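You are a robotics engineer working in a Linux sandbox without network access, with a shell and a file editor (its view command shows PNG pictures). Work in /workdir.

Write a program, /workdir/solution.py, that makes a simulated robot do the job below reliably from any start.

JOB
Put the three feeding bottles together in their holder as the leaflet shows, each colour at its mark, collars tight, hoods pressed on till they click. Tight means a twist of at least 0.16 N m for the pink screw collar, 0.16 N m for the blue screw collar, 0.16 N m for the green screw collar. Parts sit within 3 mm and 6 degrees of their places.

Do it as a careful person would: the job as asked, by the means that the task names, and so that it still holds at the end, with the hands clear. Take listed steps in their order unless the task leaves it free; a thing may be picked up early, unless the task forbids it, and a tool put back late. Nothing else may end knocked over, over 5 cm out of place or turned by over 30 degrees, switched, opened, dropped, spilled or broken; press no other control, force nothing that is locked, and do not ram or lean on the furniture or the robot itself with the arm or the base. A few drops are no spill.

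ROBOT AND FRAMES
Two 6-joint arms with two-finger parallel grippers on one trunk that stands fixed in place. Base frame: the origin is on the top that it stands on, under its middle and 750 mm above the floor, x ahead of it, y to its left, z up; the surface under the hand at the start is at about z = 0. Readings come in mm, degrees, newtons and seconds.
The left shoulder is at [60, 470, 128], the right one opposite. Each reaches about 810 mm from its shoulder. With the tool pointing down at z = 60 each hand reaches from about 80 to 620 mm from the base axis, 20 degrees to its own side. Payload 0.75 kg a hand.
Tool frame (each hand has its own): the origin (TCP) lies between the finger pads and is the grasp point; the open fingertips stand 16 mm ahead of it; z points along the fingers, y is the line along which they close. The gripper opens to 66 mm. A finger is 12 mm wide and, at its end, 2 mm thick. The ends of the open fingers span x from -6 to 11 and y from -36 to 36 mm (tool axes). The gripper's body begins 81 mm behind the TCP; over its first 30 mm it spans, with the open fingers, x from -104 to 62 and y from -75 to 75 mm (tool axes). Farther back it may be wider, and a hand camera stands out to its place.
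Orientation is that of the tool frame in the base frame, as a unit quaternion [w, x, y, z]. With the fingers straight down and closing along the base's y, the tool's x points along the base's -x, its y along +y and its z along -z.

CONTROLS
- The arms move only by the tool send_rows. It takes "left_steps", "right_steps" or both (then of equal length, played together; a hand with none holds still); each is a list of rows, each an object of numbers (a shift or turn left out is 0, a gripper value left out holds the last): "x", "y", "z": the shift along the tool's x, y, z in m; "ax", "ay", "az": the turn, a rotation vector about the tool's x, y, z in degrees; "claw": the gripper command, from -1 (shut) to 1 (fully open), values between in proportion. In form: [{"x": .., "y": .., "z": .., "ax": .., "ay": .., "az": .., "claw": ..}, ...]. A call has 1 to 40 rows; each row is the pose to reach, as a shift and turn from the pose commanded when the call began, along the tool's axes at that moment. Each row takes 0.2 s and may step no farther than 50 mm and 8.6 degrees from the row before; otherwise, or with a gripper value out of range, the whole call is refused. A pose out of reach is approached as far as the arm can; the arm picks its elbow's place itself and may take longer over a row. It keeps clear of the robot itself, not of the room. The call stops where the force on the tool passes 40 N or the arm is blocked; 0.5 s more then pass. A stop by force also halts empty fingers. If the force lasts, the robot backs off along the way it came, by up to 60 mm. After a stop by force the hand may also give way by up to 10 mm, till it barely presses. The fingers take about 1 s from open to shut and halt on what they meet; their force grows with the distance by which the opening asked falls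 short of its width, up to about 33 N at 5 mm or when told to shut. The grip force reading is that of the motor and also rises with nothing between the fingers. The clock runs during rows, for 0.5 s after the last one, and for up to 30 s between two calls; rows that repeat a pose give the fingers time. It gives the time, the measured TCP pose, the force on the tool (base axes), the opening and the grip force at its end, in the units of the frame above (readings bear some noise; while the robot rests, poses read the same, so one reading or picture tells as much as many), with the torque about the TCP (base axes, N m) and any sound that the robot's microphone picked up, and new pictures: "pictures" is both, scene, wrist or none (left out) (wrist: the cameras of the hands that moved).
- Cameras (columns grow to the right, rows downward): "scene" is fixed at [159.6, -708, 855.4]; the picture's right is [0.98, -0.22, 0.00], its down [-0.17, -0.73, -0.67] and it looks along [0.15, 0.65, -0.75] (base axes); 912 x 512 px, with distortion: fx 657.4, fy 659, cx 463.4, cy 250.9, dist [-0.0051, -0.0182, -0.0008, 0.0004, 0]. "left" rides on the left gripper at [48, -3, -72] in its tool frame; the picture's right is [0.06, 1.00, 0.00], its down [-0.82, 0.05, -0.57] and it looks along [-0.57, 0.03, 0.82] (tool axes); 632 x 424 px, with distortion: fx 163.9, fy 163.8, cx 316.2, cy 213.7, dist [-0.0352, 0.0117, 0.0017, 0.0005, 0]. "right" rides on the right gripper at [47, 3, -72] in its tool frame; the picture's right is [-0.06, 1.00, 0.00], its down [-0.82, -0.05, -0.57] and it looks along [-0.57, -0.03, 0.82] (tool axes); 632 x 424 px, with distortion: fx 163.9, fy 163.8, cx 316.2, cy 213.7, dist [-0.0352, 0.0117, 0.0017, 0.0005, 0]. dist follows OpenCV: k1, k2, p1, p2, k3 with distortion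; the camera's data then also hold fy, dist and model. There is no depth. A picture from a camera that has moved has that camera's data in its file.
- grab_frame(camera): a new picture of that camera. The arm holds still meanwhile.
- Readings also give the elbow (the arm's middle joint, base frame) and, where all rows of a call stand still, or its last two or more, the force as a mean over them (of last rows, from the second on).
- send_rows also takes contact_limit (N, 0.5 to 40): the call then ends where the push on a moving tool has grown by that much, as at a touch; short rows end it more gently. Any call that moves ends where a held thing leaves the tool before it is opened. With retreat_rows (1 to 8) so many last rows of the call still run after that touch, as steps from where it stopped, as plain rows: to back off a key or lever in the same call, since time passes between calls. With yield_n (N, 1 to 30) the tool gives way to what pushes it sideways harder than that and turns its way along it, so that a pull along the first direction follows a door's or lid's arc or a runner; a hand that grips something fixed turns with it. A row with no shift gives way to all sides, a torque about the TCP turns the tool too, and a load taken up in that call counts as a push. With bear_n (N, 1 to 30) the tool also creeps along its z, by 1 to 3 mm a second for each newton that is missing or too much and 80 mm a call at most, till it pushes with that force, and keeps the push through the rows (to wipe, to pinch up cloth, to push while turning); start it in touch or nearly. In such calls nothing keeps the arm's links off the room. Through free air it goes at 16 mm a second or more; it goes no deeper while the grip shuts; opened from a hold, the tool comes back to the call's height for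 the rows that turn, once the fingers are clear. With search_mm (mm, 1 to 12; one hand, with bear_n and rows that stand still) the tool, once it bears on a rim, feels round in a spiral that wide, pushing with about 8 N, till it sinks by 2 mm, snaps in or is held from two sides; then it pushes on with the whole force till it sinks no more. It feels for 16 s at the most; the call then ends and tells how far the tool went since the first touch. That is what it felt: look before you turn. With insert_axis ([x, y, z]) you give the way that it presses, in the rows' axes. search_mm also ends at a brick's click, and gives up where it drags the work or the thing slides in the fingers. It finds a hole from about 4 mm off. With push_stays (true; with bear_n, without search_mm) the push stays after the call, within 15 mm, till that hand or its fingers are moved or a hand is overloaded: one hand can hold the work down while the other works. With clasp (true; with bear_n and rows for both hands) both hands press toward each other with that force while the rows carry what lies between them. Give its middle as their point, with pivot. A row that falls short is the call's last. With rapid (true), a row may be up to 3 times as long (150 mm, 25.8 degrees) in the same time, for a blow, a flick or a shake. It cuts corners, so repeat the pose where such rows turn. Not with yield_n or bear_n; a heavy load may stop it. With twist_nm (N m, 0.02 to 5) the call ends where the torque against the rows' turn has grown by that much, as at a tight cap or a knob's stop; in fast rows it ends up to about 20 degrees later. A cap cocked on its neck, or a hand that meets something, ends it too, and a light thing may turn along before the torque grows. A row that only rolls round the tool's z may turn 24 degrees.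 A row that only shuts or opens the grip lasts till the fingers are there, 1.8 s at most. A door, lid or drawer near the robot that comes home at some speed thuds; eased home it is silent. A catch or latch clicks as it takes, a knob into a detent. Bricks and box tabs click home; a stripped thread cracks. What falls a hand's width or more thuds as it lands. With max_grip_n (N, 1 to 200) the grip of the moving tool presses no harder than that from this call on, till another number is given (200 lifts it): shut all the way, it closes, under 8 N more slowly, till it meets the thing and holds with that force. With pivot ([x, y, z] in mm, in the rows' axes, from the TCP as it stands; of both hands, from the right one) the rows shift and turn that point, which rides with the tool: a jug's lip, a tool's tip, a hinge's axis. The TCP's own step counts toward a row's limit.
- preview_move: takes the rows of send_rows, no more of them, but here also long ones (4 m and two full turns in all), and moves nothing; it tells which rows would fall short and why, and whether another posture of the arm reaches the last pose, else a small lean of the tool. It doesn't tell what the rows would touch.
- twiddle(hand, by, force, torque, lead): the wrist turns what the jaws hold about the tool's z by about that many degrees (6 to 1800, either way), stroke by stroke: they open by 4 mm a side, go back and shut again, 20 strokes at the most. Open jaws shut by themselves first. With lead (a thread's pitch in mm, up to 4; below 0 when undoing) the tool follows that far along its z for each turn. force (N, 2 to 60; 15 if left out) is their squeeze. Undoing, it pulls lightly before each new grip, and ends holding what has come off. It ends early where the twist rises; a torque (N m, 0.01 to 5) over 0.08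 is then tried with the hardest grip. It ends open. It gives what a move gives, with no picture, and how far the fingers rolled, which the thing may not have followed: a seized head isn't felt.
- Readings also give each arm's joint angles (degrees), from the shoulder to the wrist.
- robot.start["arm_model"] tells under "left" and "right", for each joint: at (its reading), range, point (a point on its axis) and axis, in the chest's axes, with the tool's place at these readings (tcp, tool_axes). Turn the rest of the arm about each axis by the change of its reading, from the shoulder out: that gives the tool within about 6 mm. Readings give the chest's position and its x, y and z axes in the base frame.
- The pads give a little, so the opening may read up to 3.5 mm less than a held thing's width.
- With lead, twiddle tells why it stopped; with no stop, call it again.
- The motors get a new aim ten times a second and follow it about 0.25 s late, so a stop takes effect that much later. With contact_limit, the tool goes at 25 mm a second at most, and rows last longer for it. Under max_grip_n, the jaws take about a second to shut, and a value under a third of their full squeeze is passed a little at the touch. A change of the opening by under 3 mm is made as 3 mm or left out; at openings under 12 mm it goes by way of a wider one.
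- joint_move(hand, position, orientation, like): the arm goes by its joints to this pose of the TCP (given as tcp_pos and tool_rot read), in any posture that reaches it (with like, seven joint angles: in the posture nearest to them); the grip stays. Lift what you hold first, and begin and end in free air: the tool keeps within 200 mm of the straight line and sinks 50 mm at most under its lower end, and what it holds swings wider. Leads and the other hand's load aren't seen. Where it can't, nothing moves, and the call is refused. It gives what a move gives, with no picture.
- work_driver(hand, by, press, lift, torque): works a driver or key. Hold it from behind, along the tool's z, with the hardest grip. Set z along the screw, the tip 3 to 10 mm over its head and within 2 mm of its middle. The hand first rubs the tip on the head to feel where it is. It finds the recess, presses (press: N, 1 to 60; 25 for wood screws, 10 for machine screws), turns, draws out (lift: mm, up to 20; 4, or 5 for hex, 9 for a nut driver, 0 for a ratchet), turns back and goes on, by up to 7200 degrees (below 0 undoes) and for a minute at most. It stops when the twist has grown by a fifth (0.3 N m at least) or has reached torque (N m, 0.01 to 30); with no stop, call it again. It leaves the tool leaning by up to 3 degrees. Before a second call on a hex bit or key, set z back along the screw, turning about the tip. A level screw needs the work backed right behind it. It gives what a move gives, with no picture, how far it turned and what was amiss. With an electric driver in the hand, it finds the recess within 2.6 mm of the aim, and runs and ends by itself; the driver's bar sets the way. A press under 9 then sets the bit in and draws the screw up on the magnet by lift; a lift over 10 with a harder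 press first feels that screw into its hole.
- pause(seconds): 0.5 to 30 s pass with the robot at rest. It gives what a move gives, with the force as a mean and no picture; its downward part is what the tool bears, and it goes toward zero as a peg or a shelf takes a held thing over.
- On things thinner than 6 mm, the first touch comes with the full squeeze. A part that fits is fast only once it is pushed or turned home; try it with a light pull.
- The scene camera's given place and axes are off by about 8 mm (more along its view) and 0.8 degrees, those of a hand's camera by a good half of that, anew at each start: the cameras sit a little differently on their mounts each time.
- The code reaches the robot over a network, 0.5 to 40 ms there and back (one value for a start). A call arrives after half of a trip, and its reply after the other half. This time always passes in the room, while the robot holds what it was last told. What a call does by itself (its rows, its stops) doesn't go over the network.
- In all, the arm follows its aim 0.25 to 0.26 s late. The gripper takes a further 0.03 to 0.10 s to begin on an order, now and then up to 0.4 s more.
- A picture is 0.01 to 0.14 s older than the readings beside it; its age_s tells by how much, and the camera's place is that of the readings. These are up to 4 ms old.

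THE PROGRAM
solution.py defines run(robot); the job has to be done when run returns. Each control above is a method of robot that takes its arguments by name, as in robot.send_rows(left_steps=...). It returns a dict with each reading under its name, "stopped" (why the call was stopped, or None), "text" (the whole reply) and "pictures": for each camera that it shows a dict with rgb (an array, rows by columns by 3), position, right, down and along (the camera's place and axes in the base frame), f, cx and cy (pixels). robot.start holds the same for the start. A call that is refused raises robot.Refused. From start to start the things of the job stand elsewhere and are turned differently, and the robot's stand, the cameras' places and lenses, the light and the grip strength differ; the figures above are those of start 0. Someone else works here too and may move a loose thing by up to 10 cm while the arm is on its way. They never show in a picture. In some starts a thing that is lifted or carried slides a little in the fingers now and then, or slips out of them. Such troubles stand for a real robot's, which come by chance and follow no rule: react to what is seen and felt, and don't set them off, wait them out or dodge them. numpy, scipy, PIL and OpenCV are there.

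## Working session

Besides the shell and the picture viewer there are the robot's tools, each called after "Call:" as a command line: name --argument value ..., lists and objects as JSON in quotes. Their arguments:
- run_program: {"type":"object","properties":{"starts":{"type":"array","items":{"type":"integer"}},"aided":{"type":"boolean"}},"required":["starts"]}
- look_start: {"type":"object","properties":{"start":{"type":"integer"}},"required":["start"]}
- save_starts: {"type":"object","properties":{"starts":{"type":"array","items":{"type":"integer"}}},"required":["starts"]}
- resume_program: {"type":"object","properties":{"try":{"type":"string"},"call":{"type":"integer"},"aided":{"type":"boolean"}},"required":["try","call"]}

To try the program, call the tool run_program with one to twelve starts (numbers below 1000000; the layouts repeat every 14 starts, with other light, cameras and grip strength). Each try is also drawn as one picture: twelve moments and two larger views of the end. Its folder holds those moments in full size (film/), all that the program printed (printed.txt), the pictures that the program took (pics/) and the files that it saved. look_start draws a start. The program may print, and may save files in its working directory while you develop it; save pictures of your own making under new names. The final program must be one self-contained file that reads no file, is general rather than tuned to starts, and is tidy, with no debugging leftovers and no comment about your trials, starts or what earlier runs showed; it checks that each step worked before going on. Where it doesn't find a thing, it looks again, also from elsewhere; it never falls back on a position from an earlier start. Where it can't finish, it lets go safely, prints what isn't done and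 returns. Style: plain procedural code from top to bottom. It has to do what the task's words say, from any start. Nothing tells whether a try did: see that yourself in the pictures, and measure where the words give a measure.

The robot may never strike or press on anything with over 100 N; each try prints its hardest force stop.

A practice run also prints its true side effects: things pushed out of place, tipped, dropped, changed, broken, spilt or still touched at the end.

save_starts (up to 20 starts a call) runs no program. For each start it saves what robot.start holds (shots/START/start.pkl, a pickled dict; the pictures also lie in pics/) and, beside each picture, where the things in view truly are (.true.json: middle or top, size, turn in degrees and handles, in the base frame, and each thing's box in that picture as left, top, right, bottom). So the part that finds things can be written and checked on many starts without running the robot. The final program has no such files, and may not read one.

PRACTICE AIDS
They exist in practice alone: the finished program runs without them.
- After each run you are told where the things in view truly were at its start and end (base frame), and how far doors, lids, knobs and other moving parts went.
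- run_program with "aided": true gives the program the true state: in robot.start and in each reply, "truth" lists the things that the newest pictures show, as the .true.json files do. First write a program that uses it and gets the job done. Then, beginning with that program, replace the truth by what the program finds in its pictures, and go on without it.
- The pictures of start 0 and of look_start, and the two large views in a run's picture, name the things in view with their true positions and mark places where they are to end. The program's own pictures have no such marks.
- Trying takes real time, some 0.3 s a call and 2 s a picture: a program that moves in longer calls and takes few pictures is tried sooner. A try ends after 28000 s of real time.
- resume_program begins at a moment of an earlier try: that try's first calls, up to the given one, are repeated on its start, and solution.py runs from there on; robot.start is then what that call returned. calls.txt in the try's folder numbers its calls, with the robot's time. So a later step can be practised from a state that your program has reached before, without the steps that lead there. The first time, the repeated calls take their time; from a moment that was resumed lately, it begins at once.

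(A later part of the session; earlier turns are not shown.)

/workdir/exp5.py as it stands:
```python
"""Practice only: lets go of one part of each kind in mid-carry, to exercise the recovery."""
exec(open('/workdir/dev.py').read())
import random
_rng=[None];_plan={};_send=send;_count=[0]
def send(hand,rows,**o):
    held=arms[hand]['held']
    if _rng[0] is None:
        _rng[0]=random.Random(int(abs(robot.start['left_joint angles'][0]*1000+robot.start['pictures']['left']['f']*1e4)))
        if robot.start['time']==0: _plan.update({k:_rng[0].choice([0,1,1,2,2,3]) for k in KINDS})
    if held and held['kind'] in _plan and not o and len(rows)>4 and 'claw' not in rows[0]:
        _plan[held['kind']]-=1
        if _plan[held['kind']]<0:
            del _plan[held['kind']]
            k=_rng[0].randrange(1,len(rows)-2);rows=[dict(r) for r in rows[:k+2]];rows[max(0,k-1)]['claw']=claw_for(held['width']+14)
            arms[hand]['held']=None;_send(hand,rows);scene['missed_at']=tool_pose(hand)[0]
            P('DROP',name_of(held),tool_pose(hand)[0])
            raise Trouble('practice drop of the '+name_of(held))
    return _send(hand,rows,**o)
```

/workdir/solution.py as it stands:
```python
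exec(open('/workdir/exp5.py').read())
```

```bash
cd /workdir; cat off.py t13.py t19.py t22.py tq.sh tr.sh; ls runs | tail -30
```

```text
"""Offline helpers: load the program's functions and a recorded run."""
import glob, pickle, sys, time
for _f in sorted(glob.glob(__import__('os').environ.get('SRC','/workdir/src')+'/*.py')): exec(compile(open(_f).read(),_f,'exec'))
import data
from sheet import sheet
np.set_printoptions(precision=2,suppress=True,linewidth=200)
class Fake: pass
def open_run(run,sel=None):
    log,pics=data.load(run)
    r=Fake();r.start=dict(log[0]);r.start['pictures']=log[0]['pics']
    if 'arm_model' not in r.start: r.start['arm_model']=pickle.load(open('/workdir/shots/0/start.pkl','rb'))['arm_model']
    set_up(r)
    return log,[p for p in pics if p['name']!='scene']
def view_of(p):
    reading.update(p['state']);v=make_view(p['name'],p,p['state'][p['name']+'_grip_width']);v['rgb']=p['rgb'];v['no']=p['no'];v['truth']=p['truth'];return v
def from_truth(t):
    n=t['name'].split();kind={'tube':'tube'}.get(n[-1],n[-1]);col=n[0] if n[0] in COLOURS else None
    if kind=='holder': return dict(kind=kind,colour=None,place=np.array(t['centre'])*[1,1,0],rot=turn([0,0,t['yaw']]))
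    if kind not in PROFILES: return None
    return dict(kind=kind,colour=col,place=np.array(t['centre'])-HEIGHTS[kind]/2*UP,rot=np.eye(3),tilt=t['tilt'])
def overlay(v,things,s=3,box=None,others=(),pad=25,edges=True):
    im=cv2.resize(v['rgb'][:,:,::-1],None,fx=s,fy=s,interpolation=cv2.INTER_CUBIC);allp=[]
    for t in things:
        e=find_edges(v,t,2.5,[o for o in others if o is not t])
        if not e: continue
        allp.append(e['pixels'])
        for u,i,sc,o in zip(e['pixels'],e['inner'],e['scores'],e['offsets']):
            good=(sc*np.exp(-.5*(o/.8)**2)).sum()>.15
            cv2.circle(im,(int(((u[0]+.5)*s-.5)*16),int(((u[1]+.5)*s-.5)*16)),18,((255,255,0) if good else (255,0,255)) if i else ((0,255,0) if good else (0,0,255)),-1,cv2.LINE_AA,4)
    if box=='auto' and allp:
        c=np.vstack(allp);m=(c.min(0)+c.max(0))/2;h=max(np.ptp(c,axis=0).max()/2+8,pad);box=np.r_[np.maximum(m-h,0),m+h]
        return cv2.resize(im[int(box[1]*s):int(box[3]*s),int(box[0]*s):int(box[2]*s)],(300,300),interpolation=cv2.INTER_AREA)
    if box is not None and not isinstance(box,str): im=im[int(box[1]*s):int(box[3]*s),int(box[0]*s):int(box[2]*s)]
    return im
def shot_view(i,hand):
    s=pickle.load(open(f'/workdir/shots/{i}/start.pkl','rb'));r=Fake();r.start=s;set_up(r)
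    v=make_view(hand,s['pictures'][hand],s[hand+'_grip_width']);v['rgb']=s['pictures'][hand]['rgb'];v['no']=i;return v
def calibrated(run,n=20):
    """views of a run with the survey calibration (cached)"""
    import os
    log,pics=open_run(run);V=[view_of(p) for p in pics];f=f'/workdir/cache/{run}.pkl'
    if os.path.exists(f):
        a,lm=pickle.load(open(f,'rb'))
        for h in HANDS: arms[h].update(a[h])
    else:
        views=[];lm=[]
        for v in (V[2:n] if run!='004' else [v for v in V if v['tool'][0][2]>140 and v['no']<125 and v['opening']>65]): add_landmarks(v,views,lm)
        refine_calibration(views,lm);pickle.dump((arms,lm),open(f,'wb'))
    for v,p in zip(V,pics): aim_view(v);v['state']=p['state']
    return V,lm
def rectify(v,origin,ex,ey,box,s=4,grid=10,gain=1):
    xs=np.arange(box[0],box[2],1/s);ys=np.arange(box[3],box[1],-1/s)
    P=origin+xs[None,:,None]*ex+ys[:,None,None]*ey
    uv=project(v,P).astype(np.float32);im=cv2.remap(v['rgb'][:,:,::-1].copy(),uv,None,cv2.INTER_CUBIC)
    if gain!=1: im=(255*(im/255.)**(1/gain)).astype(np.uint8)
    o=im.copy()
    for x in range(int(np.ceil(box[0]/grid))*grid,int(box[2]),grid):
        cv2.line(o,(int((x-box[0])*s),0),(int((x-box[0])*s),len(ys)),(0,255,255) if x else (0,0,255),1);cv2.putText(im,str(x),(int((x-box[0])*s)+1,10),0,.35,(0,255,255));cv2.putText(o,str(x),(int((x-box[0])*s)+1,10),0,.35,(0,255,255))
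    for y in range(int(np.ceil(box[1]/grid))*grid,int(box[3]),grid):
        cv2.line(o,(0,int((box[3]-y)*s)),(len(xs),int((box[3]-y)*s)),(0,255,255) if y else (0,0,255),1);cv2.putText(im,str(y),(1,int((box[3]-y)*s)-1),0,.35,(0,255,255));cv2.putText(o,str(y),(1,int((box[3]-y)*s)-1),0,.35,(0,255,255))
    return cv2.addWeighted(im,.7,o,.3,0)
def brief(t): return '%s %s %s t%.1f s%.2f %.2f'%(t['kind'],t['colour'],t['place'],tilt_of(t),t.get('support',0),t.get('score',0))
def run_views(run):
    """all hand views of a dev run, with its final calibration; each has its call number 'n'"""
    d=sorted(glob.glob(f'/workdir/runs/{run}*'))[0]
    log,pics=open_run(run)
    st={int(f.split('_')[-1][:-4]):f for f in glob.glob(d+'/state_*.pkl')}
    a,s=pickle.load(open(st[min(k for k in st if k>0)],'rb'));arms.update(a);scene.update(s)
    ns=[e['n'] for e in log for c in e['pics'] if c!='scene'];out={}
    for n,p in zip(ns,pics): out[n]=p
    class L(dict):
        def __missing__(k,n): return view_of(out[n])
    V=L();V.calls=sorted(out);V.log=log
    def state(n):
        a,s=pickle.load(open(st[max(k for k in st if k<=n)],'rb'));scene.update(s)
        for h in HANDS: arms[h].update(a[h])
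    V.state=state
    return V
__name__='x'
exec(open("t12.py").read())
cv2.setNumThreads(1)
for run in sys.argv[1:]:
    vs,parts=survey_set(run);t0=time.time()
    found=find_parts(vs,SORTS,[scene['holder']]);txt=[];used=set();sc={}
    for p in parts:
        m=[(k,f) for k,f in enumerate(found) if sort_of(f)==sort_of(p) and length(middle_of(f)-middle_of(p))<15]
        if not m: txt.append('MISS %s t%d'%(name_of(p),p['tilt']));continue
        k,f=m[0];used.add(k);sc.setdefault(p['kind'],[]).append(f['score'])
        if abs(tilt_of(f)-p['tilt'])>8: txt.append('TILT %s %d/%d %.2f'%(name_of(p),tilt_of(f),p['tilt'],f['score']))
    fp=sorted([f for k,f in enumerate(found) if k not in used],key=lambda f:-f['score'])[:2]
    print(run[-8:],' '.join('%s %d'%(k[:4],100*min(sc.get(k,[0]))) for k in SEATS),txt,'FP',['%s %d,%d %.2f'%(name_of(f),*f['place'][:2],f['score']) for f in fp if f['score']>.55],'%.0fs'%(time.time()-t0),flush=True)
__name__='x'
exec(open("t12.py").read())
run=sys.argv[1];kind=sys.argv[2]
vs,parts=survey_set(run)
for p in parts:
    if p['kind']==kind: print(name_of(p),middle_of(p),p['tilt'])
p=min([p for p in parts if p['kind']==kind],key=lambda p:length(middle_of(p)[:2]-np.array(eval(sys.argv[3]))))
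ims=[]
for v in best_views(p,vs,8):
    f=fit(p,[v],doubt(3,1,1),8,[])
    print(v['no'],length(v['camera'][0]-middle_of(p)),f['support'],f['seen'],filling(f,[v]),difference(p,f))
    c=project(v,middle_of(p)[None])[0];b=np.r_[c-50,c+50].astype(int).clip(0)
    a=cv2.resize(v['rgb'][b[1]:b[3],b[0]:b[2],::-1],(300,300),interpolation=cv2.INTER_CUBIC)
    m=cv2.resize((matching(v['image'],tint_of(p))*255).astype(np.uint8)[b[1]:b[3],b[0]:b[2]],(300,300),interpolation=cv2.INTER_NEAREST)
    ims.append(np.vstack([a,cv2.merge([m]*3)]))
cv2.imwrite('view/a.png',np.hstack(ims[:6]))
exec(open("off.py").read())
cv2.setNumThreads(1)
V=run_views('027_start207');V.state(int(sys.argv[1]));scene['not_found']=[]
reading.update(V.log[int(sys.argv[1])])
for h in HANDS: arms[h]['held']=None
def rest(kind,xy,tilt,head):
    p=dict(kind=kind,colour=None if kind in('tube','teat') else 'pink',place=np.zeros(3),rot=turn([0,0,head])@turn([0,tilt,0]),moves=0)
    m=np.r_[xy,0.];p['place']=(m-middle_of(p))*[1,1,0]+(MAT*(into_mat(m)>0)-lowest_of(p))*UP;return p
for kind,xy,tilt,head in eval(sys.argv[2]):
    p=rest(kind,xy,tilt,head);print('---',kind,xy,tilt,head)
    for it in range(6):
        t0=time.time()
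        g=can_be_fitted(p) and plan_grasp('left',p,True)
        if g and g['hardship']<2+5*p['moves']: print('   fit a%.0f h%.1f'%(angle_between(g['held']['rot'][:,2],-UP),g['hardship']));break
        gs=[g for g in (plan_grasp(h,p,False) for h in HANDS) if g]
        if not gs: print('   NO GRASP');break
        g=min(gs,key=lambda g:g['total']);h=g['hand'];arms[h]['held']=g['held'];t1=time.time()
        t=next(filter(None,(plan_resting_place(h,tl) for _,tl in layings(g['held']))),None)
        r=t and plan_release(h,t,HOVER)
        print('  ',h,'a%.0f slant%.0f h%.1f'%(angle_between(g['held']['rot'][:,2],-UP),angle_between(g['pose'][1][:,2],-UP),g['hardship']),'->',t and '%s t%.0f slant%.0f h%.1f'%(middle_of(t),tilt_of(t),angle_between(r['pose'][1][:,2],-UP),r['hardship']),'%.0fs %.0fs'%(t1-t0,time.time()-t1),flush=True)
        arms[h]['held']=None
        if not t: break
        p=t
        if kind=='teat' and tilt_of(p)<30: p=dict(rest(kind,middle_of(p)[:2],0,0),moves=p['moves'])
#!/bin/sh
# tq.sh RUN from to : trace lines between calls, without noise
awk -F'[][ ]' -v a=$2 -v b=$3 '$2>=a && $2<=b' /workdir/runs/$1*/trace.txt | grep -v "${4:-ease\|settle\|seated\|holder \[}" | sed 's/  */ /g' | cut -c1-${5:-150}
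#!/bin/bash
# tr.sh RUN pattern before after [maxcount]
grep -v "   found" runs/$1/trace.txt | grep -m${5:-1} -B$3 -A$4 "$2" | cut -c1-175
026_start206
026_start207
026_start208
026_start209
026_start210
026_start211
027_start207
027_start209
028_start300
028_start301
028_start302
028_start303
028_start304
028_start305
028_start306
028_start307
028_start308
028_start309
028_start310
028_start311
029_start400
029_start401
029_start402
029_start403
029_start404
029_start405
029_start406
029_start407
029_start408
029_start409
```

```bash
cd /workdir && cp sol_028.py solution.py && for r in 402 403 406 407 409; do echo "=== $r"; grep -n "DROP\|TROUBLE" runs/029_start$r/trace.txt | cut -c1-130 | tail -16; done
```

```text
=== 402
157:[313 553s] TROUBLE practice drop of the teat
213:[436 741s] TROUBLE the teat is not where it was
248:[500 835s] TROUBLE the blue collar does not sit in its place
272:[549 921s] DROP green collar [317.2 -90.5  80.5]
273:[549 921s] TROUBLE practice drop of the green collar
384:[772 1282s] DROP blue hood [220.7 -36.7 205.7]
385:[772 1282s] TROUBLE practice drop of the blue hood
390:[785 1316s] TROUBLE things have moved round the blue hood
404:[810 1350s] TROUBLE the hood does not go onto its place
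410:[819 1361s] TROUBLE the hood does not go onto its place
414:[830 1377s] TROUBLE the spot for the blue hood is blocked
418:[840 1390s] TROUBLE the spot for the blue hood is blocked
423:[852 1407s] TROUBLE the spot for the blue hood is blocked
427:[863 1421s] TROUBLE the spot for the blue hood is blocked
448:[907 1479s] TROUBLE the hood does not go onto its place
497:[928 1506s] TROUBLE the blue hood does not sit in its place
=== 403
27:[55 138s] DROP blue bottle [202.6 150.6 174.2]
28:[55 138s] TROUBLE practice drop of the blue bottle
79:[164 310s] DROP tube [273.3 331.9 222.7]
80:[164 310s] TROUBLE practice drop of the tube
122:[253 456s] TROUBLE the tube cannot be taken as it seems to lie
125:[262 474s] TROUBLE the tube cannot be taken as it seems to lie
128:[271 496s] TROUBLE the tube cannot be taken as it seems to lie
131:[280 519s] TROUBLE the tube cannot be taken as it seems to lie
134:[289 541s] TROUBLE the tube cannot be taken as it seems to lie
137:[298 563s] TROUBLE the tube cannot be taken as it seems to lie
140:[307 586s] TROUBLE the tube cannot be taken as it seems to lie
143:[316 608s] TROUBLE the tube cannot be taken as it seems to lie
146:[325 630s] TROUBLE the tube cannot be taken as it seems to lie
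149:[334 652s] TROUBLE the tube cannot be taken as it seems to lie
=== 406
23:[47 129s] DROP blue bottle [352.2 327.3 167. ]
24:[47 129s] TROUBLE practice drop of the blue bottle
32:[65 161s] TROUBLE the bottle has slipped out of the left hand
84:[169 313s] DROP tube [280.9 281.7 224. ]
85:[169 313s] TROUBLE practice drop of the tube
122:[241 428s] TROUBLE the tube has slipped out of the left hand
180:[282 500s] TROUBLE the tube does not sit in its place
182:[379 759s] TROUBLE not to be found: tube
184:[475 1017s] TROUBLE not to be found: tube
=== 407
27:[51 136s] TROUBLE practice drop of the blue bottle
88:[180 328s] DROP tube [258.  261.4 228.1]
89:[180 328s] TROUBLE practice drop of the tube
94:[190 347s] TROUBLE the tube is not where it was
114:[230 406s] TROUBLE the left hand is held up on its way
152:[305 529s] DROP teat [228.  232.7 176.7]
153:[305 529s] TROUBLE practice drop of the teat
225:[458 809s] TROUBLE things have moved round the teat
260:[528 914s] TROUBLE the blue collar does not sit in its place
286:[578 997s] DROP green collar [301.  -97.3  79.5]
287:[578 997s] TROUBLE practice drop of the green collar
391:[781 1318s] DROP green hood [249.7 108.5 157.9]
392:[781 1318s] TROUBLE practice drop of the green hood
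394:[878 1575s] TROUBLE not to be found: green hood
473:[1126 2076s] TROUBLE not to be found: green hood
475:[1223 2336s] TROUBLE not to be found: green hood
=== 409
23:[48 126s] DROP blue bottle [374.9 362.4 156.3]
24:[48 126s] TROUBLE practice drop of the blue bottle
71:[141 266s] DROP tube [317.2 426.5 224. ]
72:[141 266s] TROUBLE practice drop of the tube
134:[258 448s] DROP teat [267.8 234.1 180.2]
135:[258 448s] TROUBLE practice drop of the teat
181:[352 592s] TROUBLE the way to the teat is blocked
184:[359 604s] TROUBLE things have moved round the teat
188:[368 621s] TROUBLE the way to the teat is blocked
192:[378 638s] TROUBLE the way to the teat is blocked
196:[388 656s] TROUBLE the way to the teat is blocked
199:[395 669s] TROUBLE things have moved round the teat
203:[404 685s] TROUBLE the way to the teat is blocked
206:[411 699s] TROUBLE things have moved round the teat
210:[420 716s] TROUBLE the way to the teat is blocked
214:[430 734s] TROUBLE the way to the teat is blocked
```

```bash
cd /workdir && cat t12.py; time python3 t13.py 029_start408 029_start401; ls runs/029_start402 | head -20; ls runs/029_start402/film
```

```text
exec(open("off.py").read())
import os
def survey_set(run):
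    V=run_views(run);ns=[n for n in V.calls if 0<n<=39]
    for h in HANDS: arms[h]['whites']=[]
    [V[n] for n in ns];vs=[V[n] for n in ns]
    tr={}
    for e in V.log[:40]:
        for t in e.get('truth') or []: tr[(t['name'],tuple(np.round(np.array(t['centre'])/8)))]=t
    parts=[p for p in map(from_truth,tr.values()) if p]
    hold=[p for p in parts if p['kind']=='holder'][0]
    T=compose((scene['holder']['place'],scene['holder']['rot']),invert((hold['place'],hold['rot'])))
    if length(turn_vector(T[1]))>30: T=(scene['holder']['place']-hold['place'],np.eye(3))
    return vs,[moved_by(T,p) for p in parts if p['kind']!='holder']
if __name__=='__main__':
  for run in sys.argv[1:]:
    vs,parts=survey_set(run);out={}
    for p in parts:
        if p['tilt']>5: continue
        p=fit(p,best_views(p,vs),doubt(3,1,1),8,without(parts,p))
        for v in best_views(p,vs,4):
            eye=v['camera'][0];o=project(v,p['place']+round_outline(p,(eye-p['place'])@p['rot'])[0]@p['rot'].T);g=pixel_grid(v,o.min(0),o.max(0))
            if len(g)<50: continue
            c=np.all([covers(p,v,rays_through(v,g+d)) for d in ((1.5,0),(-1.5,0),(0,1.5),(0,-1.5))],0)
            if c.sum()>10: out.setdefault((tint_of(p),v['hand'][0]),[]).append(sample(v['image'],g[c]))
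    print(run,'white',[np.median(arms[h]['whites'],0) for h in HANDS])
    for k in (('cream','l'),('amber','l'),('amber','r'),('pale pink','l'),('pink','r')):
        if k in out:
            hsv=cv2.cvtColor(np.vstack(out[k])[None],cv2.COLOR_RGB2HSV)[0];hsv[:,0]=(hsv[:,0]+100)%360-100
            q=np.percentile(hsv,(10,50,90),axis=0)
            print('   %-10s'%k[0],k[1],'h %d %d %d'%tuple(q[:,0]),' s %.2f %.2f %.2f'%tuple(q[:,1]),' v %.2f %.2f %.2f'%tuple(q[:,2]))
start408 bott 69 tube 81 teat 83 coll 81 hood 88 [] FP [] 47s
start401 bott 73 tube 76 teat 65 coll 73 hood 83 ['TILT teat 2/17 0.66'] FP [] 38s
calls.txt
film
film.png
log.pkl
pics
printed.txt
solution.py
state_0.pkl
state_101.pkl
state_112.pkl
state_115.pkl
state_125.pkl
state_139.pkl
state_151.pkl
state_166.pkl
state_177.pkl
state_188.pkl
state_191.pkl
state_202.pkl
state_212.pkl
00_0s.png
01_48s.png
02_126s.png
03_185s.png
04_257s.png
05_355s.png
06_549s.png
07_762s.png
08_993s.png
09_1160s.png
10_1358s.png
11_1513s.png
real	1m33.388s
user	1m32.202s
sys	0m0.616s
```

```bash
cd /workdir && head -70 runs/029_start408/trace.txt | cut -c1-170; echo; ./tq.sh 029_start402 770 870 "settle\|holder \[" 170
```

```text
[39 84s]    found green hood [404.2 -18.2  29.2] t0.7 s0.89/1.00 0.92 TRUE [405, -20, 29] t0 y-90
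[39 84s]    found pink hood [405.2 -93.   29.2] t0.1 s0.86/1.00 0.90 TRUE [405, -95, 29] t0 y-90
[39 84s]    found teat [230.9  -7.9  27.5] t0.1 s0.86/1.00 0.88 TRUE [231, -7, 28] t0 y-20
[39 84s]    found blue hood [ 406.3 -167.9   29. ] t0.2 s0.85/1.00 0.88 
[39 84s]    found tube [182.4 408.3  45.8] t0.8 s0.84/1.00 0.87 TRUE [189, 410, 45] t0 y168
[39 84s]    found tube [258.7 411.9  46.2] t0.7 s0.79/1.00 0.85 TRUE [265, 412, 45] t0 y-173
[39 84s]    found teat [208.7 -85.7  26.6] t0.3 s0.84/1.00 0.85 TRUE [208, -85, 28] t0 y44
[39 84s]    found pink collar [ 316.6 -168.9   22.2] t1.0 s0.83/1.00 0.83 TRUE [315, -170, 21] t0 y-90
[39 84s]    found green collar [315.7 -94.2  21.6] t0.5 s0.81/1.00 0.83 TRUE [315, -95, 21] t0 y-90
[39 84s]    found blue collar [314.8 -19.7  21.7] t0.3 s0.81/1.00 0.81 TRUE [315, -20, 21] t0 y-90
[39 84s]    found blue bottle [355.4 377.   65.1] t0.2 s0.71/1.00 0.80 TRUE [361, 377, 64] t0 y-91
[39 84s]    found teat [ 208.6 -219.6   25.4] t16.7 s0.79/1.00 0.84 TRUE [206, -220, 25] t18 y-67
[39 84s]    found green bottle [356.2 526.9  65.5] t0.5 s0.70/1.00 0.77 TRUE [364, 526, 64] t0 y-91
[39 84s]    found tube [235.1 308.7  19.9] t65.7 s0.81/1.00 0.82 TRUE [239, 309, 19] t66 y100
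[39 84s]    found pink bottle [356.1 452.   48.7] t179.4 s0.65/1.00 0.75 TRUE [362, 451, 64] t0 y-91
[39 84s] left [-2.3 -0.1 -0.3  4.9  1.8 -0.4] [-8.2  1.4 12.1  0.3 -0.4  0.1]
[39 84s] right [-0.1 -0.  -0.3  0.8 -0.1  1.2] [-6.2  2.4  2.9  0.1 -0.1 -0. ]
[39 84s] TAKE left blue bottle [355.5 377.1  65.4] t0.2 s0.72/1.00 a0 h0.3 tries2 TRUE [361, 377, 64] t0 y-91
[42 121s]    look [ 0.7 -1.  -0.3  0.1  0.3  0. ] blue bottle [356.2 376.   65.1] t0.5 s0.82/1.00 ERR [-4.8 -1.   1.1] t1/0
[44 125s]    ease 1 True [ 0.  -0.3  1.7] [0.7, -0.3, 2.9] 
[47 128s]    settle 3 [0.1 0.4 1.1] [-0.2 -0.3 -0.1]
[48 130s]    ease 1 True [-0.6  1.3 -0.8] [0.4, -0.9, 1.9] 
[49 131s]    grip 39.2 18.6
[51 133s]    held [-0.6  0.3 -3.2  0.   0.2  0. ] s0.76/0.84 ERR [-4.5 -0.7  2.5] t1/0 w39.2
[51 133s] SET blue
[52 134s] DROP blue bottle [358.7 372.7 257.1]
[52 134s] TROUBLE practice drop of the blue bottle
[54 136s] SEARCH [('bottle', 'blue')] [358.7 372.7 257.1]
[60 151s]    found blue bottle [351.4 375.2  65.6] t0.3 s0.82/1.00 0.86 TRUE [356, 375, 64] t0 y-87
[60 151s] TAKE left blue bottle [351.4 375.2  65.6] t0.3 s0.82/1.00 a0 h0.2 tries2 TRUE [356, 375, 64] t0 y-87
[62 154s]    look [ 0.4 -0.2 -0.6  0.1 -0.1 -0. ] blue bottle [351.8 375.   65.1] t0.3 s0.82/1.00 ERR [-4.2  0.   1.1] t0/0
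[64 158s]    ease 1 True [-1.5 -0.8 -2.1] [0.5, 0.5, 1.9] 
[66 161s]    ease 1 True [ 0.1 -0.  -0.3] [0.3, -0.1, 3.2] 
[67 162s]    grip 38.8 18.1
[69 164s]    held [ 0.9  0.6 -2.7 -0.5  0.7  0. ] s0.74/0.84 ERR [-4.9 -0.6  1.8] t1/1 w38.8
[69 164s] SET blue
[74 172s]    held [ 0.1  0.1 -0.3  0.1 -0.2 -0. ] s0.70/0.84 ERR [-57.  -25.2   1.5] t0/0 w38.8
[74 172s]    holder [-0.4 -0.5  0.1 -0.  -0.   0. ] s0.88/0.81
[76 175s]    ease 1 True [-0.3  0.4 -1.1] [0.6, -1.0, 1.0] 
[79 180s]    ease 1 True [0.9 0.5 3.2] [-1.1, 1.9, 8.9] 
[84 187s]    seated blue bottle 2 [ 0.7 -0.   2.5 -0.7 -0.8  0. ] s0.79/0.77 TRUE [261, 165, 67] t0 y-148
[84 187s] TAKE left green bottle [356.3 526.9  65.7] t0.5 s0.75/1.00 a0 h0.3 tries2 TRUE [364, 526, 64] t0 y-91
[86 190s]    look [ 1.6 -0.4 -0.5  0.3 -0.5 -0. ] green bottle [357.9 526.5  65.2] t0.4 s0.79/1.00 ERR [-6.1  0.5  1.2] t0/0
[89 195s]    ease 1 True [-0.9 -0.8 -0.7] [1.0, 0.4, 2.9] 
[92 199s]    ease 1 True [0.4 0.8 1. ] [0.1, 0.0, 2.1] 
[93 200s]    grip 38.5 17.7
[95 202s]    held [ 0.5  0.3 -2.5  0.   0.3  0. ] s0.75/0.84 ERR [-5.8  0.   3.5] t0/0 w38.5
[95 202s] SET green
[100 211s]    held [ 0.1 -0.1 -0.4  0.3 -0.3 -0. ] s0.70/0.84 ERR [-32.1 -50.9  -0.7] t1/0 w38.5
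[100 211s]    holder [-0.1  0.   0.   0.  -0.  -0. ] s0.88/0.44
[102 213s]    ease 1 True [-0.1  0.4  0.1] [0.8, -0.7, 2.4] 
[103 215s]    ease 1 True [ 0.6 -0.   3.5] [0.2, 0.6, -1.1] STOP
[108 222s]    seated green bottle 2 [ 1.1  0.3  2.2  0.5 -1.   0. ] s0.79/0.77 TRUE [269, 82, 67] t0 y-146
[108 222s] TAKE left pink bottle [356.1 451.3  47.9] t179.3 s0.70/1.00 a138 h0.3 tries0 TRUE [362, 451, 64] t0 y-91
[111 228s]    look [ 1.9 -1.1 -1.1  0.9  0.3  0. ] pink bottle [358.  450.2  46.8] t179.7 s0.66/1.00 ERR [ -4.   -0.8 -17.2] t180/0
[113 231s]    ease 1 True [0.8 1.2 0.5] [1.3, -0.6, 1.9] 
[116 235s]    ease 1 True [-1.1  0.4  0.1] [0.4, -1.3, 2.1] 
[117 237s]    grip 50.0 18.8
[119 239s]    held [-1.   0.   0.4  0.3  0.5  0.3] s0.41/0.81 ERR [ -5.4  -0.8 -19.6] t179/0 w50.0
[119 239s] ASIDE left
[122 248s]    held [-3.3  0.2 -2.9 -0.2 -5.4 -0.3] s0.59/0.81 ERR [ -4.5 -76.1   8.5] t86/91 w50.0
[124 252s]    ease 1 True [ 0.2 -1.5  0.1] [0.2, 0.4, 3.3] 
[128 257s]    ease 2 False [0.1 0.8 5.8] [-1.1, -0.3, 3.0] STOP
[131 259s]    look [ 0.6  1.4 -1.1  0.9  0.  -0.7] pink bottle [348.8 482.6  37.3] t90.9 s0.64/1.00 ERR [ -5.2 -19.4   3.3] t91/90
[131 259s] TAKE left pink bottle [348.8 482.6  37.3] t90.9 s0.64/1.00 a48 h0.5 tries0 TRUE [354, 502, 34] t90 y179
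[135 268s]    look [-0.7  0.4 -6.4  4.5 -0.  -0.7] pink bottle [348.  483.   30.9] t95.4 s0.46/1.00 ERR [ -6.  -19.   -3.1] t95/90
[137 272s]    ease 1 True [ 0.3 -0.8 -0.1] [0.4, -0.8, 1.4] 
[140 275s]    settle 3 [-0.2 -0.1  0.2] [-0.  -0.   0.1]
[141 276s]    ease 1 True [0.4 0.  0.1] [1.1, -0.9, 1.8] 
[142 278s]    grip 50.8 18.6

[771 1280s] held [ 1.4 0.6 -1.7 0.3 -0.1 0. ] s0.87/0.72 ERR [1.7 0.8 0.8] t1/0 w48.2
[771 1280s] SET blue
[772 1282s] bear None [220.7 -36.7 205.7] [-2.5, 10.0, -4.2] Mz -0.01 q6 -69 ['heard: thud']
[772 1282s] DROP blue hood [220.7 -36.7 205.7]
[772 1282s] TROUBLE practice drop of the blue hood
[774 1284s] SEARCH [('hood', 'blue')] [220.7 -36.7 205.7]
[781 1303s] found blue hood [88. 84.4 33.9] t6.8 s0.80/1.00 0.84 TRUE [88, 83, 21] t180 y46
[781 1303s] TAKE left blue hood [88. 84.4 33.9] t6.8 s0.80/1.00 a0 h0.4 tries2 TRUE [88, 83, 21] t180 y46
[785 1316s] look [-1.3 -0.7 10. 0.4 -2.6 0.3] blue hood [86.7 83.7 43.9] t5.7 s0.84/1.00 ERR [-1.3 0.7 22.9] t6/180
[785 1316s] TROUBLE things have moved round the blue hood
[788 1319s] TAKE left blue hood [86.7 83.7 43.9] t5.7 s0.84/1.00 a0 h0.8 tries2 TRUE [88, 83, 21] t180 y46
[790 1324s] look [ 2.2 3.5 1.5 -5.4 0.2 -0. ] blue hood [88.9 87.1 45.4] t11.1 s0.88/1.00 ERR [ 0.9 4.1 24.4] t11/180
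[794 1330s] ease 1 True [-0.6 -0.6 0.8] [0.5, -0.5, 1.6] 
[798 1334s] ease 1 True [ 0.2 -0.4 0.6] [-0.2, 0.9, 1.6] 
[799 1336s] grip 48.6 9.6
[801 1338s] held [ 1. 0.7 8.1 0.1 -0.4 0. ] s0.59/0.80 ERR [ 0.4 2. 16.3] t12/180 w48.6
[801 1338s] SET blue
[805 1344s] held [-0.5 -0.2 5.3 0.1 -0.6 -0. ] s0.67/0.84 ERR [-10.7 -37.9 7.7] t1/169 w48.6
[805 1344s] seated blue collar 1 [ 1.4 -0.1 1.6 0.1 0.3 0. ] s0.76/0.81 
[809 1349s] ease 2 False [-2.4 0.4 22.5] [-2.3, 2.8, -1.1] STOP
[810 1350s] TROUBLE the hood does not go onto its place
[812 1352s] SET blue
[815 1355s] held [-0.9 -0.2 -1.6 0.3 -0.4 0. ] s0.69/0.81 ERR [-28.6 -37.5 10.7] t1/170 w48.6
[815 1355s] seated blue collar 1 [ 1.3 -0.3 1.2 0. 0.4 0. ] s0.76/0.80 
[818 1359s] ease 2 False [ 0.9 1.1 20. ] [-0.6, 2.6, -1.1] STOP
[819 1361s] TROUBLE the hood does not go onto its place
[821 1363s] ASIDE left
[826 1372s] held [ 2. 0.2 -8. 3.3 -12.5 -0. ] s0.76/0.77 ERR [-34.3 -20.9 13.9] t13/175 w48.2
[830 1377s] ease 2 False [-0.6 2.6 9.7] [0.0, 1.8, -1.0] STOP
[830 1377s] TROUBLE the spot for the blue hood is blocked
[833 1380s] ASIDE left
[836 1385s] held [ 0.4 -0.1 -0.6 -0.5 -0.2 -0.1] s0.73/0.74 ERR [-49.4 -21.9 19.5] t1/171 w48.2
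[840 1390s] ease 2 False [-1.2 2. 9.7] [-1.9, 2.7, -0.9] STOP
[840 1390s] TROUBLE the spot for the blue hood is blocked
[843 1394s] ASIDE left
[846 1398s] held [ 1. -0.2 -2.4 -0.3 -11. -0.7] s0.77/0.71 ERR [-49.4 -19.2 20.1] t11/173 w48.2
[852 1407s] ease 2 False [-1.1 1.4 12.6] [-0.7, 3.8, -1.6] STOP
[852 1407s] TROUBLE the spot for the blue hood is blocked
[855 1410s] ASIDE left
[859 1415s] held [ 0.5 0.4 -0.8 -0.8 13.1 0.3] s0.74/0.73 ERR [-66.8 -18.5 19.4] t13/164 w48.6
[863 1421s] ease 2 False [ 0.5 0.8 11.1] [-0.2, 2.4, -0.6] STOP
[863 1421s] TROUBLE the spot for the blue hood is blocked
[866 1425s] ASIDE left
[869 1429s] held [-1.5 -0.9 1.9 -0.6 -0.5 -0.1] s0.67/0.76 ERR [-50.9 -11.3 13.1] t1/178 w48.2
```

```bash
cd /workdir && grep -c "slipped" runs/0[12]*/printed.txt | grep -v ":0"; grep -h -B3 "slipped" runs/02[0-9]*/trace.txt | cut -c1-150 | tail -60
```

```text
runs/018_start0/printed.txt:1
runs/020_start1/printed.txt:1
runs/028_start301/printed.txt:1
runs/028_start305/printed.txt:1
runs/029_start400/printed.txt:2
runs/029_start404/printed.txt:1
runs/029_start406/printed.txt:2
[99 211s]    ease 1 True [-1.4 -0.5  1.1] [1.0, -0.3, 2.6] 
[101 214s]    ease 1 True [ 0.9 -0.1  0.5] [0.8, 0.1, 2.2] 
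[102 215s]    grip 37.8 17.9
[103 218s] TROUBLE the bottle has slipped out of the left hand
--
[221 386s]    grip 14.8 12.6
[223 388s]    held [-0.4  0.8  0.6  0.1  0.2  0. ] s0.85/0.68 ERR [-0.6 -0.9 -0.9] t0/0 w14.8
[223 388s] SET green
[225 392s] TROUBLE the tube has slipped out of the left hand
--
[267 470s]    ease 1 True [ 0.1 -0.9  0.2] [0.5, -0.1, 1.8] 
[270 474s]    ease 1 True [-0.2  0.6 -0.1] [-0.4, 0.4, 2.4] 
[271 476s]    grip 27.0 2.9
[272 478s] TROUBLE the teat has slipped out of the left hand
--
[348 601s]    settle 4 [ 0.8 -0.7  0.2] [-0.2 -0.4  0.4]
[349 603s]    ease 1 True [-1.4  0.9 -1.1] [-0.2, -1.1, 2.8] 
[350 605s]    grip 27.4 5.1
[351 607s] TROUBLE the teat has slipped out of the left hand
--
[60 154s]    ease 1 True [-0.5 -0.7 -0. ] [0.4, -0.9, 4.0] 
[63 158s]    ease 1 True [-0.7 -0.1  0.6] [0.3, 0.4, 2.0] 
[64 159s]    grip 40.3 16.4
[65 161s] TROUBLE the bottle has slipped out of the left hand
--
[236 421s]    ease 1 True [-1.1 -0.   0.2] [7.3, -4.8, -1.9] 
[239 425s]    ease 1 True [-0.6  0.6 -0.2] [1.0, -0.2, 2.0] 
[240 426s]    grip 14.7 14.4
[241 428s] TROUBLE the tube has slipped out of the left hand
```

```bash
cd /workdir && grep -n "DROP green hood\|DROP pink hood\|DROP blue hood" runs/029_start40[15]/trace.txt; ./tq.sh 029_start401 760 900 "settle\|holder \[" 150 | grep -A45 "DROP.*hood" | head -60
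```

```text
runs/029_start401/trace.txt:377:[743 1268s] DROP green hood [283.6  40.8 208.4]
runs/029_start405/trace.txt:359:[698 1188s] DROP blue hood [248.8 -27.3 205.5]
```

```bash
cd /workdir && ./tq.sh 029_start401 743 830 "settle\|holder \[" 150; echo; ./tq.sh 029_start405 698 770 "settle\|holder \[" 150; echo; ./tq.sh 029_start400 330 352 "holder \[" 150;  ./tq.sh 029_start400 260 280 "holder \[" 150
```

```text
[743 1268s] bear None [283.6 40.8 208.4] [4.5, -7.5, 2.7] Mz -0.01 q6 -36 ['heard: thud']
[743 1268s] DROP green hood [283.6 40.8 208.4]
[743 1268s] TROUBLE practice drop of the green hood
[745 1270s] SEARCH [('hood', 'green')] [283.6 40.8 208.4]
[758 1303s] found green hood [367.1 -42. 28.9] t163.4 s0.80/0.73 0.71 TRUE [371, -44, 29] t180 y94
[758 1303s] TAKE right pink hood [400.8 -91.8 27.9] t0.8 s0.83/1.00 a6 h0.6 tries0 TRUE [412, -108, 29] t0 y-81
[762 1314s] look [ 6.5 -11.1 1. -0.4 -0.6 0. ] pink hood [ 407.4 -102.8 28.9] t0.2 s0.82/1.00 ERR [-4.6 5.2 -0.1] t0/0
[762 1314s] TROUBLE things have moved round the pink hood
[765 1318s] TAKE right blue hood [ 401.2 -166.6 28.2] t0.7 s0.87/1.00 a0 h1.0 tries0 TRUE [405, -170, 29] t0 y-90
[768 1323s] look [ 1.5 1.8 1.1 -0.3 1. 0. ] blue hood [ 402.7 -164.8 29.3] t0.4 s0.86/1.00 ERR [-2.3 5.2 0.3] t0/0
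[772 1330s] ease 1 True [-1.3 0.3 -2. ] [0.2, 0.2, 2.5] 
[776 1335s] ease 1 True [-0.7 -0.1 -1. ] [0.7, 0.7, 2.1] 
[777 1336s] grip 46.9 10.2
[779 1338s] held [-0.3 -0.1 -1.2 -0. -0.1 0. ] s0.87/0.72 ERR [-2.4 5.3 -0.8] t0/0 w46.9
[779 1338s] ASIDE right
[784 1346s] held [ 0.5 0.1 -0.9 -0.1 -0.2 -0. ] s0.86/0.72 ERR [-20.4 40.6 -1.1] t0/0 w46.9
[786 1349s] ease 1 True [-0.1 0.1 1.1] [0.4, 0.4, 2.7] 
[787 1351s] ease 1 True [0.7 0.4 1.3] [-0.7, -0.8, 7.5] 
[790 1354s] look [-0.9 0.6 -0.4 -0.2 -0. 0. ] blue hood [219.8 -31. 29.1] t0.2 s0.86/1.00 ERR [-5.2 3. 0.1] t0/0
[790 1354s] TAKE left blue hood [219.8 -31. 29.1] t0.2 s0.86/1.00 a0 h0.4 tries2 TRUE [225, -34, 29] t0 y-60
[795 1364s] look [ 0.7 -1. 0.4 0.2 0.6 -0. ] blue hood [220.5 -32. 29.5] t0.8 s0.84/1.00 ERR [-4.5 2. 0.5] t1/0
[797 1368s] ease 1 True [-1.1 1.5 -2.1] [0.4, -1.0, 2.8] 
[802 1375s] ease 1 True [-0.6 -0.6 2.8] [-0.7, -0.1, 1.4] 
[804 1377s] grip 46.9 10.7
[806 1379s] held [-0.3 0.3 -4. 0. -0.1 0. ] s0.89/0.69 ERR [-4.4 2.5 0.4] t0/0 w46.9
[806 1379s] SET blue
[810 1385s] held [ 0.3 0.2 -0.6 -0.1 -0.2 -0. ] s0.81/0.68 ERR [ 6.8 -33. 0.6] t1/0 w46.9
[810 1385s] seated blue collar 1 [ 0.9 0.3 1.8 -0.2 0.1 0. ] s0.84/0.82 
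[812 1389s] ease 1 True [-1.4 1.5 -1.6] [-0.6, -0.5, 2.2] 
[815 1392s] ease 1 True [-0.3 -1.1 1.6] [0.1, 0.6, 2.5] 
[823 1403s] seated blue hood 2 [ 1.2 -0.2 0.9 2.6 -0.1 0. ] s0.72/1.00 TRUE [267, 166, 153] t0 y-80
[823 1403s] seated blue hood 2 [ 0. 0. -0.2 0.1 -0.2 0. ] s0.71/1.00 TRUE [267, 166, 153] t0 y-80
[823 1403s] PRESS blue
[825 1408s] ease 1 True [-0.9 0.5 -1.2] [-0.8, 0.2, 2.5] 
[827 1411s] ease 1 True [0.8 1. 1.6] [3.8, -5.5, 1.1] 
[828 1413s] bear 4 [263.7 166.2 189.2] [2.8, -3.1, 6.7] Mz -0.04 q6 0 
[829 1415s] bear 9 [263.7 166.4 189.1] [1.2, -1.9, 11.2] Mz 0.03 q6 0 
[830 1417s] bear 14 [264.1 165.8 188.9] [1.6, -1.7, 17.0] Mz 0.02 q6 -0 

[698 1188s] bear None [248.8 -27.3 205.5] [-3.4, 10.6, -3.9] Mz -0.02 q6 15 ['heard: thud']
[698 1188s] DROP blue hood [248.8 -27.3 205.5]
[698 1188s] TROUBLE practice drop of the blue hood
[700 1190s] SEARCH [('hood', 'blue')] [248.8 -27.3 205.5]
[707 1207s] found blue hood [344.4 74.3 25.2] t91.0 s0.87/1.00 0.90 TRUE [343, 74, 24] t90 y137
[707 1207s] TAKE right pink hood [406. -94.6 28.9] t0.9 s0.87/1.00 a6 h0.6 tries0 TRUE [406, -95, 29] t0 y-90
[710 1212s] look [ 1.3 0.9 0.2 0.8 -0.6 -0. ] pink hood [407.3 -93.7 29.1] t0.6 s0.84/1.00 ERR [1.3 1.3 0.1] t1/0
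[712 1216s] ease 1 True [-1.1 0.1 2. ] [0.3, 1.2, 2.1] 
[717 1223s] ease 1 True [-1.5 -0.1 -2.2] [0.2, 1.5, 2.1] 
[719 1226s] grip 48.3 9.6
[721 1228s] held [ 0.6 0. -0.2 0. -0. 0. ] s0.87/0.75 ERR [0.9 1.2 0.2] t0/0 w48.3
[721 1228s] ASIDE right
[726 1235s] held [ 0.1 -0. -0.4 0.4 -0. 0. ] s0.78/0.75 ERR [-33.2 28.7 0.7] t1/0 w48.3
[730 1241s] ease 1 True [ 0.5 -0.4 -1.3] [0.3, 0.0, 2.3] 
[733 1246s] ease 1 True [-0.4 -0.1 1.2] [0.0, 0.1, 4.9] 
[736 1248s] look [-0.6 0.9 -0.3 0.1 0.3 0. ] pink hood [243. -20.3 29.1] t0.4 s0.83/1.00 ERR [1. 1.7 0.1] t0/0
[736 1248s] TAKE left pink hood [243. -20.3 29.1] t0.4 s0.83/1.00 a0 h0.4 tries2 TRUE [242, -22, 29] t0 y-67
[741 1261s] look [ 1. -2.1 0.7 -0. -0.1 -0. ] pink hood [244. -22.3 29.8] t0.4 s0.84/1.00 ERR [ 2. -0.3 0.8] t0/0
[743 1265s] ease 1 True [ 0. 0.9 -0.9] [0.5, -0.8, 1.5] 
[748 1271s] ease 1 True [-0.3 -1.1 0.6] [0.1, 0.7, 1.9] 
[749 1272s] grip 48.3 9.7
[751 1274s] held [-0.8 0.9 -2.5 0.1 -0. 0. ] s0.84/0.69 ERR [2.1 0.4 0.5] t0/0 w48.3
[751 1274s] SET pink
[755 1281s] held [ 0.3 0.1 -0.7 0.1 0. 0. ] s0.85/0.69 ERR [ 11.9 -34.3 0.9] t0/0 w48.3
[755 1281s] seated pink collar 1 [ 1. 0.6 1.8 -0.3 0.1 0. ] s0.84/0.75 
[758 1286s] ease 1 True [-0.5 0.2 -1.5] [1.0, 0.0, 1.5] 
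[761 1289s] ease 1 True [ 0. -0.1 -0.6] [0.1, -1.5, 2.3] 
[769 1300s] seated pink hood 2 [ 0.7 0.6 -1.1 1.5 3.6 0. ] s0.74/1.00 TRUE [283, 260, 153] t0 y-81
[769 1300s] seated pink hood 2 [-0. 0.1 -0.3 0.1 0.6 0. ] s0.69/1.00 TRUE [283, 260, 153] t0 y-81
[769 1300s] PRESS pink

[332 588s] seated teat 2 [-0.3 0.3 2.7 0.4 -0.4 0. ] s0.81/1.00 TRUE [261, 253, 145] t0 y1
[332 588s] TAKE left teat [178. -28.2 24.9] t16.4 s0.76/1.00 a6 h0.4 tries2 TRUE [177, -29, 24] t17 y138
[335 593s] look [-0.2 -0.1 1.2 -0.1 -0.7 -0. ] teat [177.9 -28.2 26. ] t17.1 s0.82/1.00 ERR [0.9 0.8 2. ] t17/17
[337 597s] ease 1 True [-0. 1.5 -0.3] [-0.4, -0.3, 2.1] 
[341 601s] settle 4 [0.4 0.4 0.5] [-0.2 0.3 0.1]
[342 603s] ease 1 True [-0.7 0.2 -0.6] [-0.3, -0.5, 2.1] 
[343 605s] grip 26.6 2.0
[345 607s] held [-1.5 0.9 0.1 0.2 0.3 0. ] s0.81/0.73 ERR [ 2.3 0.8 -0.2] t17/17 w25.1
[345 607s] SET blue
[349 612s] held [ 0.7 0.1 -0.6 -0.3 0.4 -0. ] s0.74/0.74 ERR [36.9 11.6 -0.6] t0/0 w25.1
[349 612s] seated tube 1 [1.6 0.9 0.2 0. 0.1 0. ] s0.84/1.00 
[351 615s] ease 1 True [-0. 0.4 -0.5] [0.7, -0.1, 1.9] 
[352 616s] ease 1 True [ 1.1 -0.7 -0.5] [-0.1, 1.7, -1.8] STOP
[262 460s] seated tube 2 [0.8 0. 2.2 1. 0.5 0. ] s0.80/0.92 TRUE [269, 88, 100] t0 y-141
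[262 460s] TAKE left teat [246.4 2.9 27.6] t0.1 s0.77/1.00 a0 h0.5 tries2 TRUE [246, 2, 28] t0 y-17
[265 465s] look [ 0.4 -0.8 0.5 -0.4 0.2 0. ] teat [246.9 2. 28.1] t0.3 s0.81/1.00 ERR [0.9 0. 0.1] t0/0
[267 470s] ease 1 True [ 0.1 -0.9 0.2] [0.5, -0.1, 1.8] 
[270 474s] ease 1 True [-0.2 0.6 -0.1] [-0.4, 0.4, 2.4] 
[271 476s] grip 27.0 2.9
[272 478s] TROUBLE the teat has slipped out of the left hand
[275 481s] SEARCH [('teat', None)] [248.6 0.5 85.1]
```

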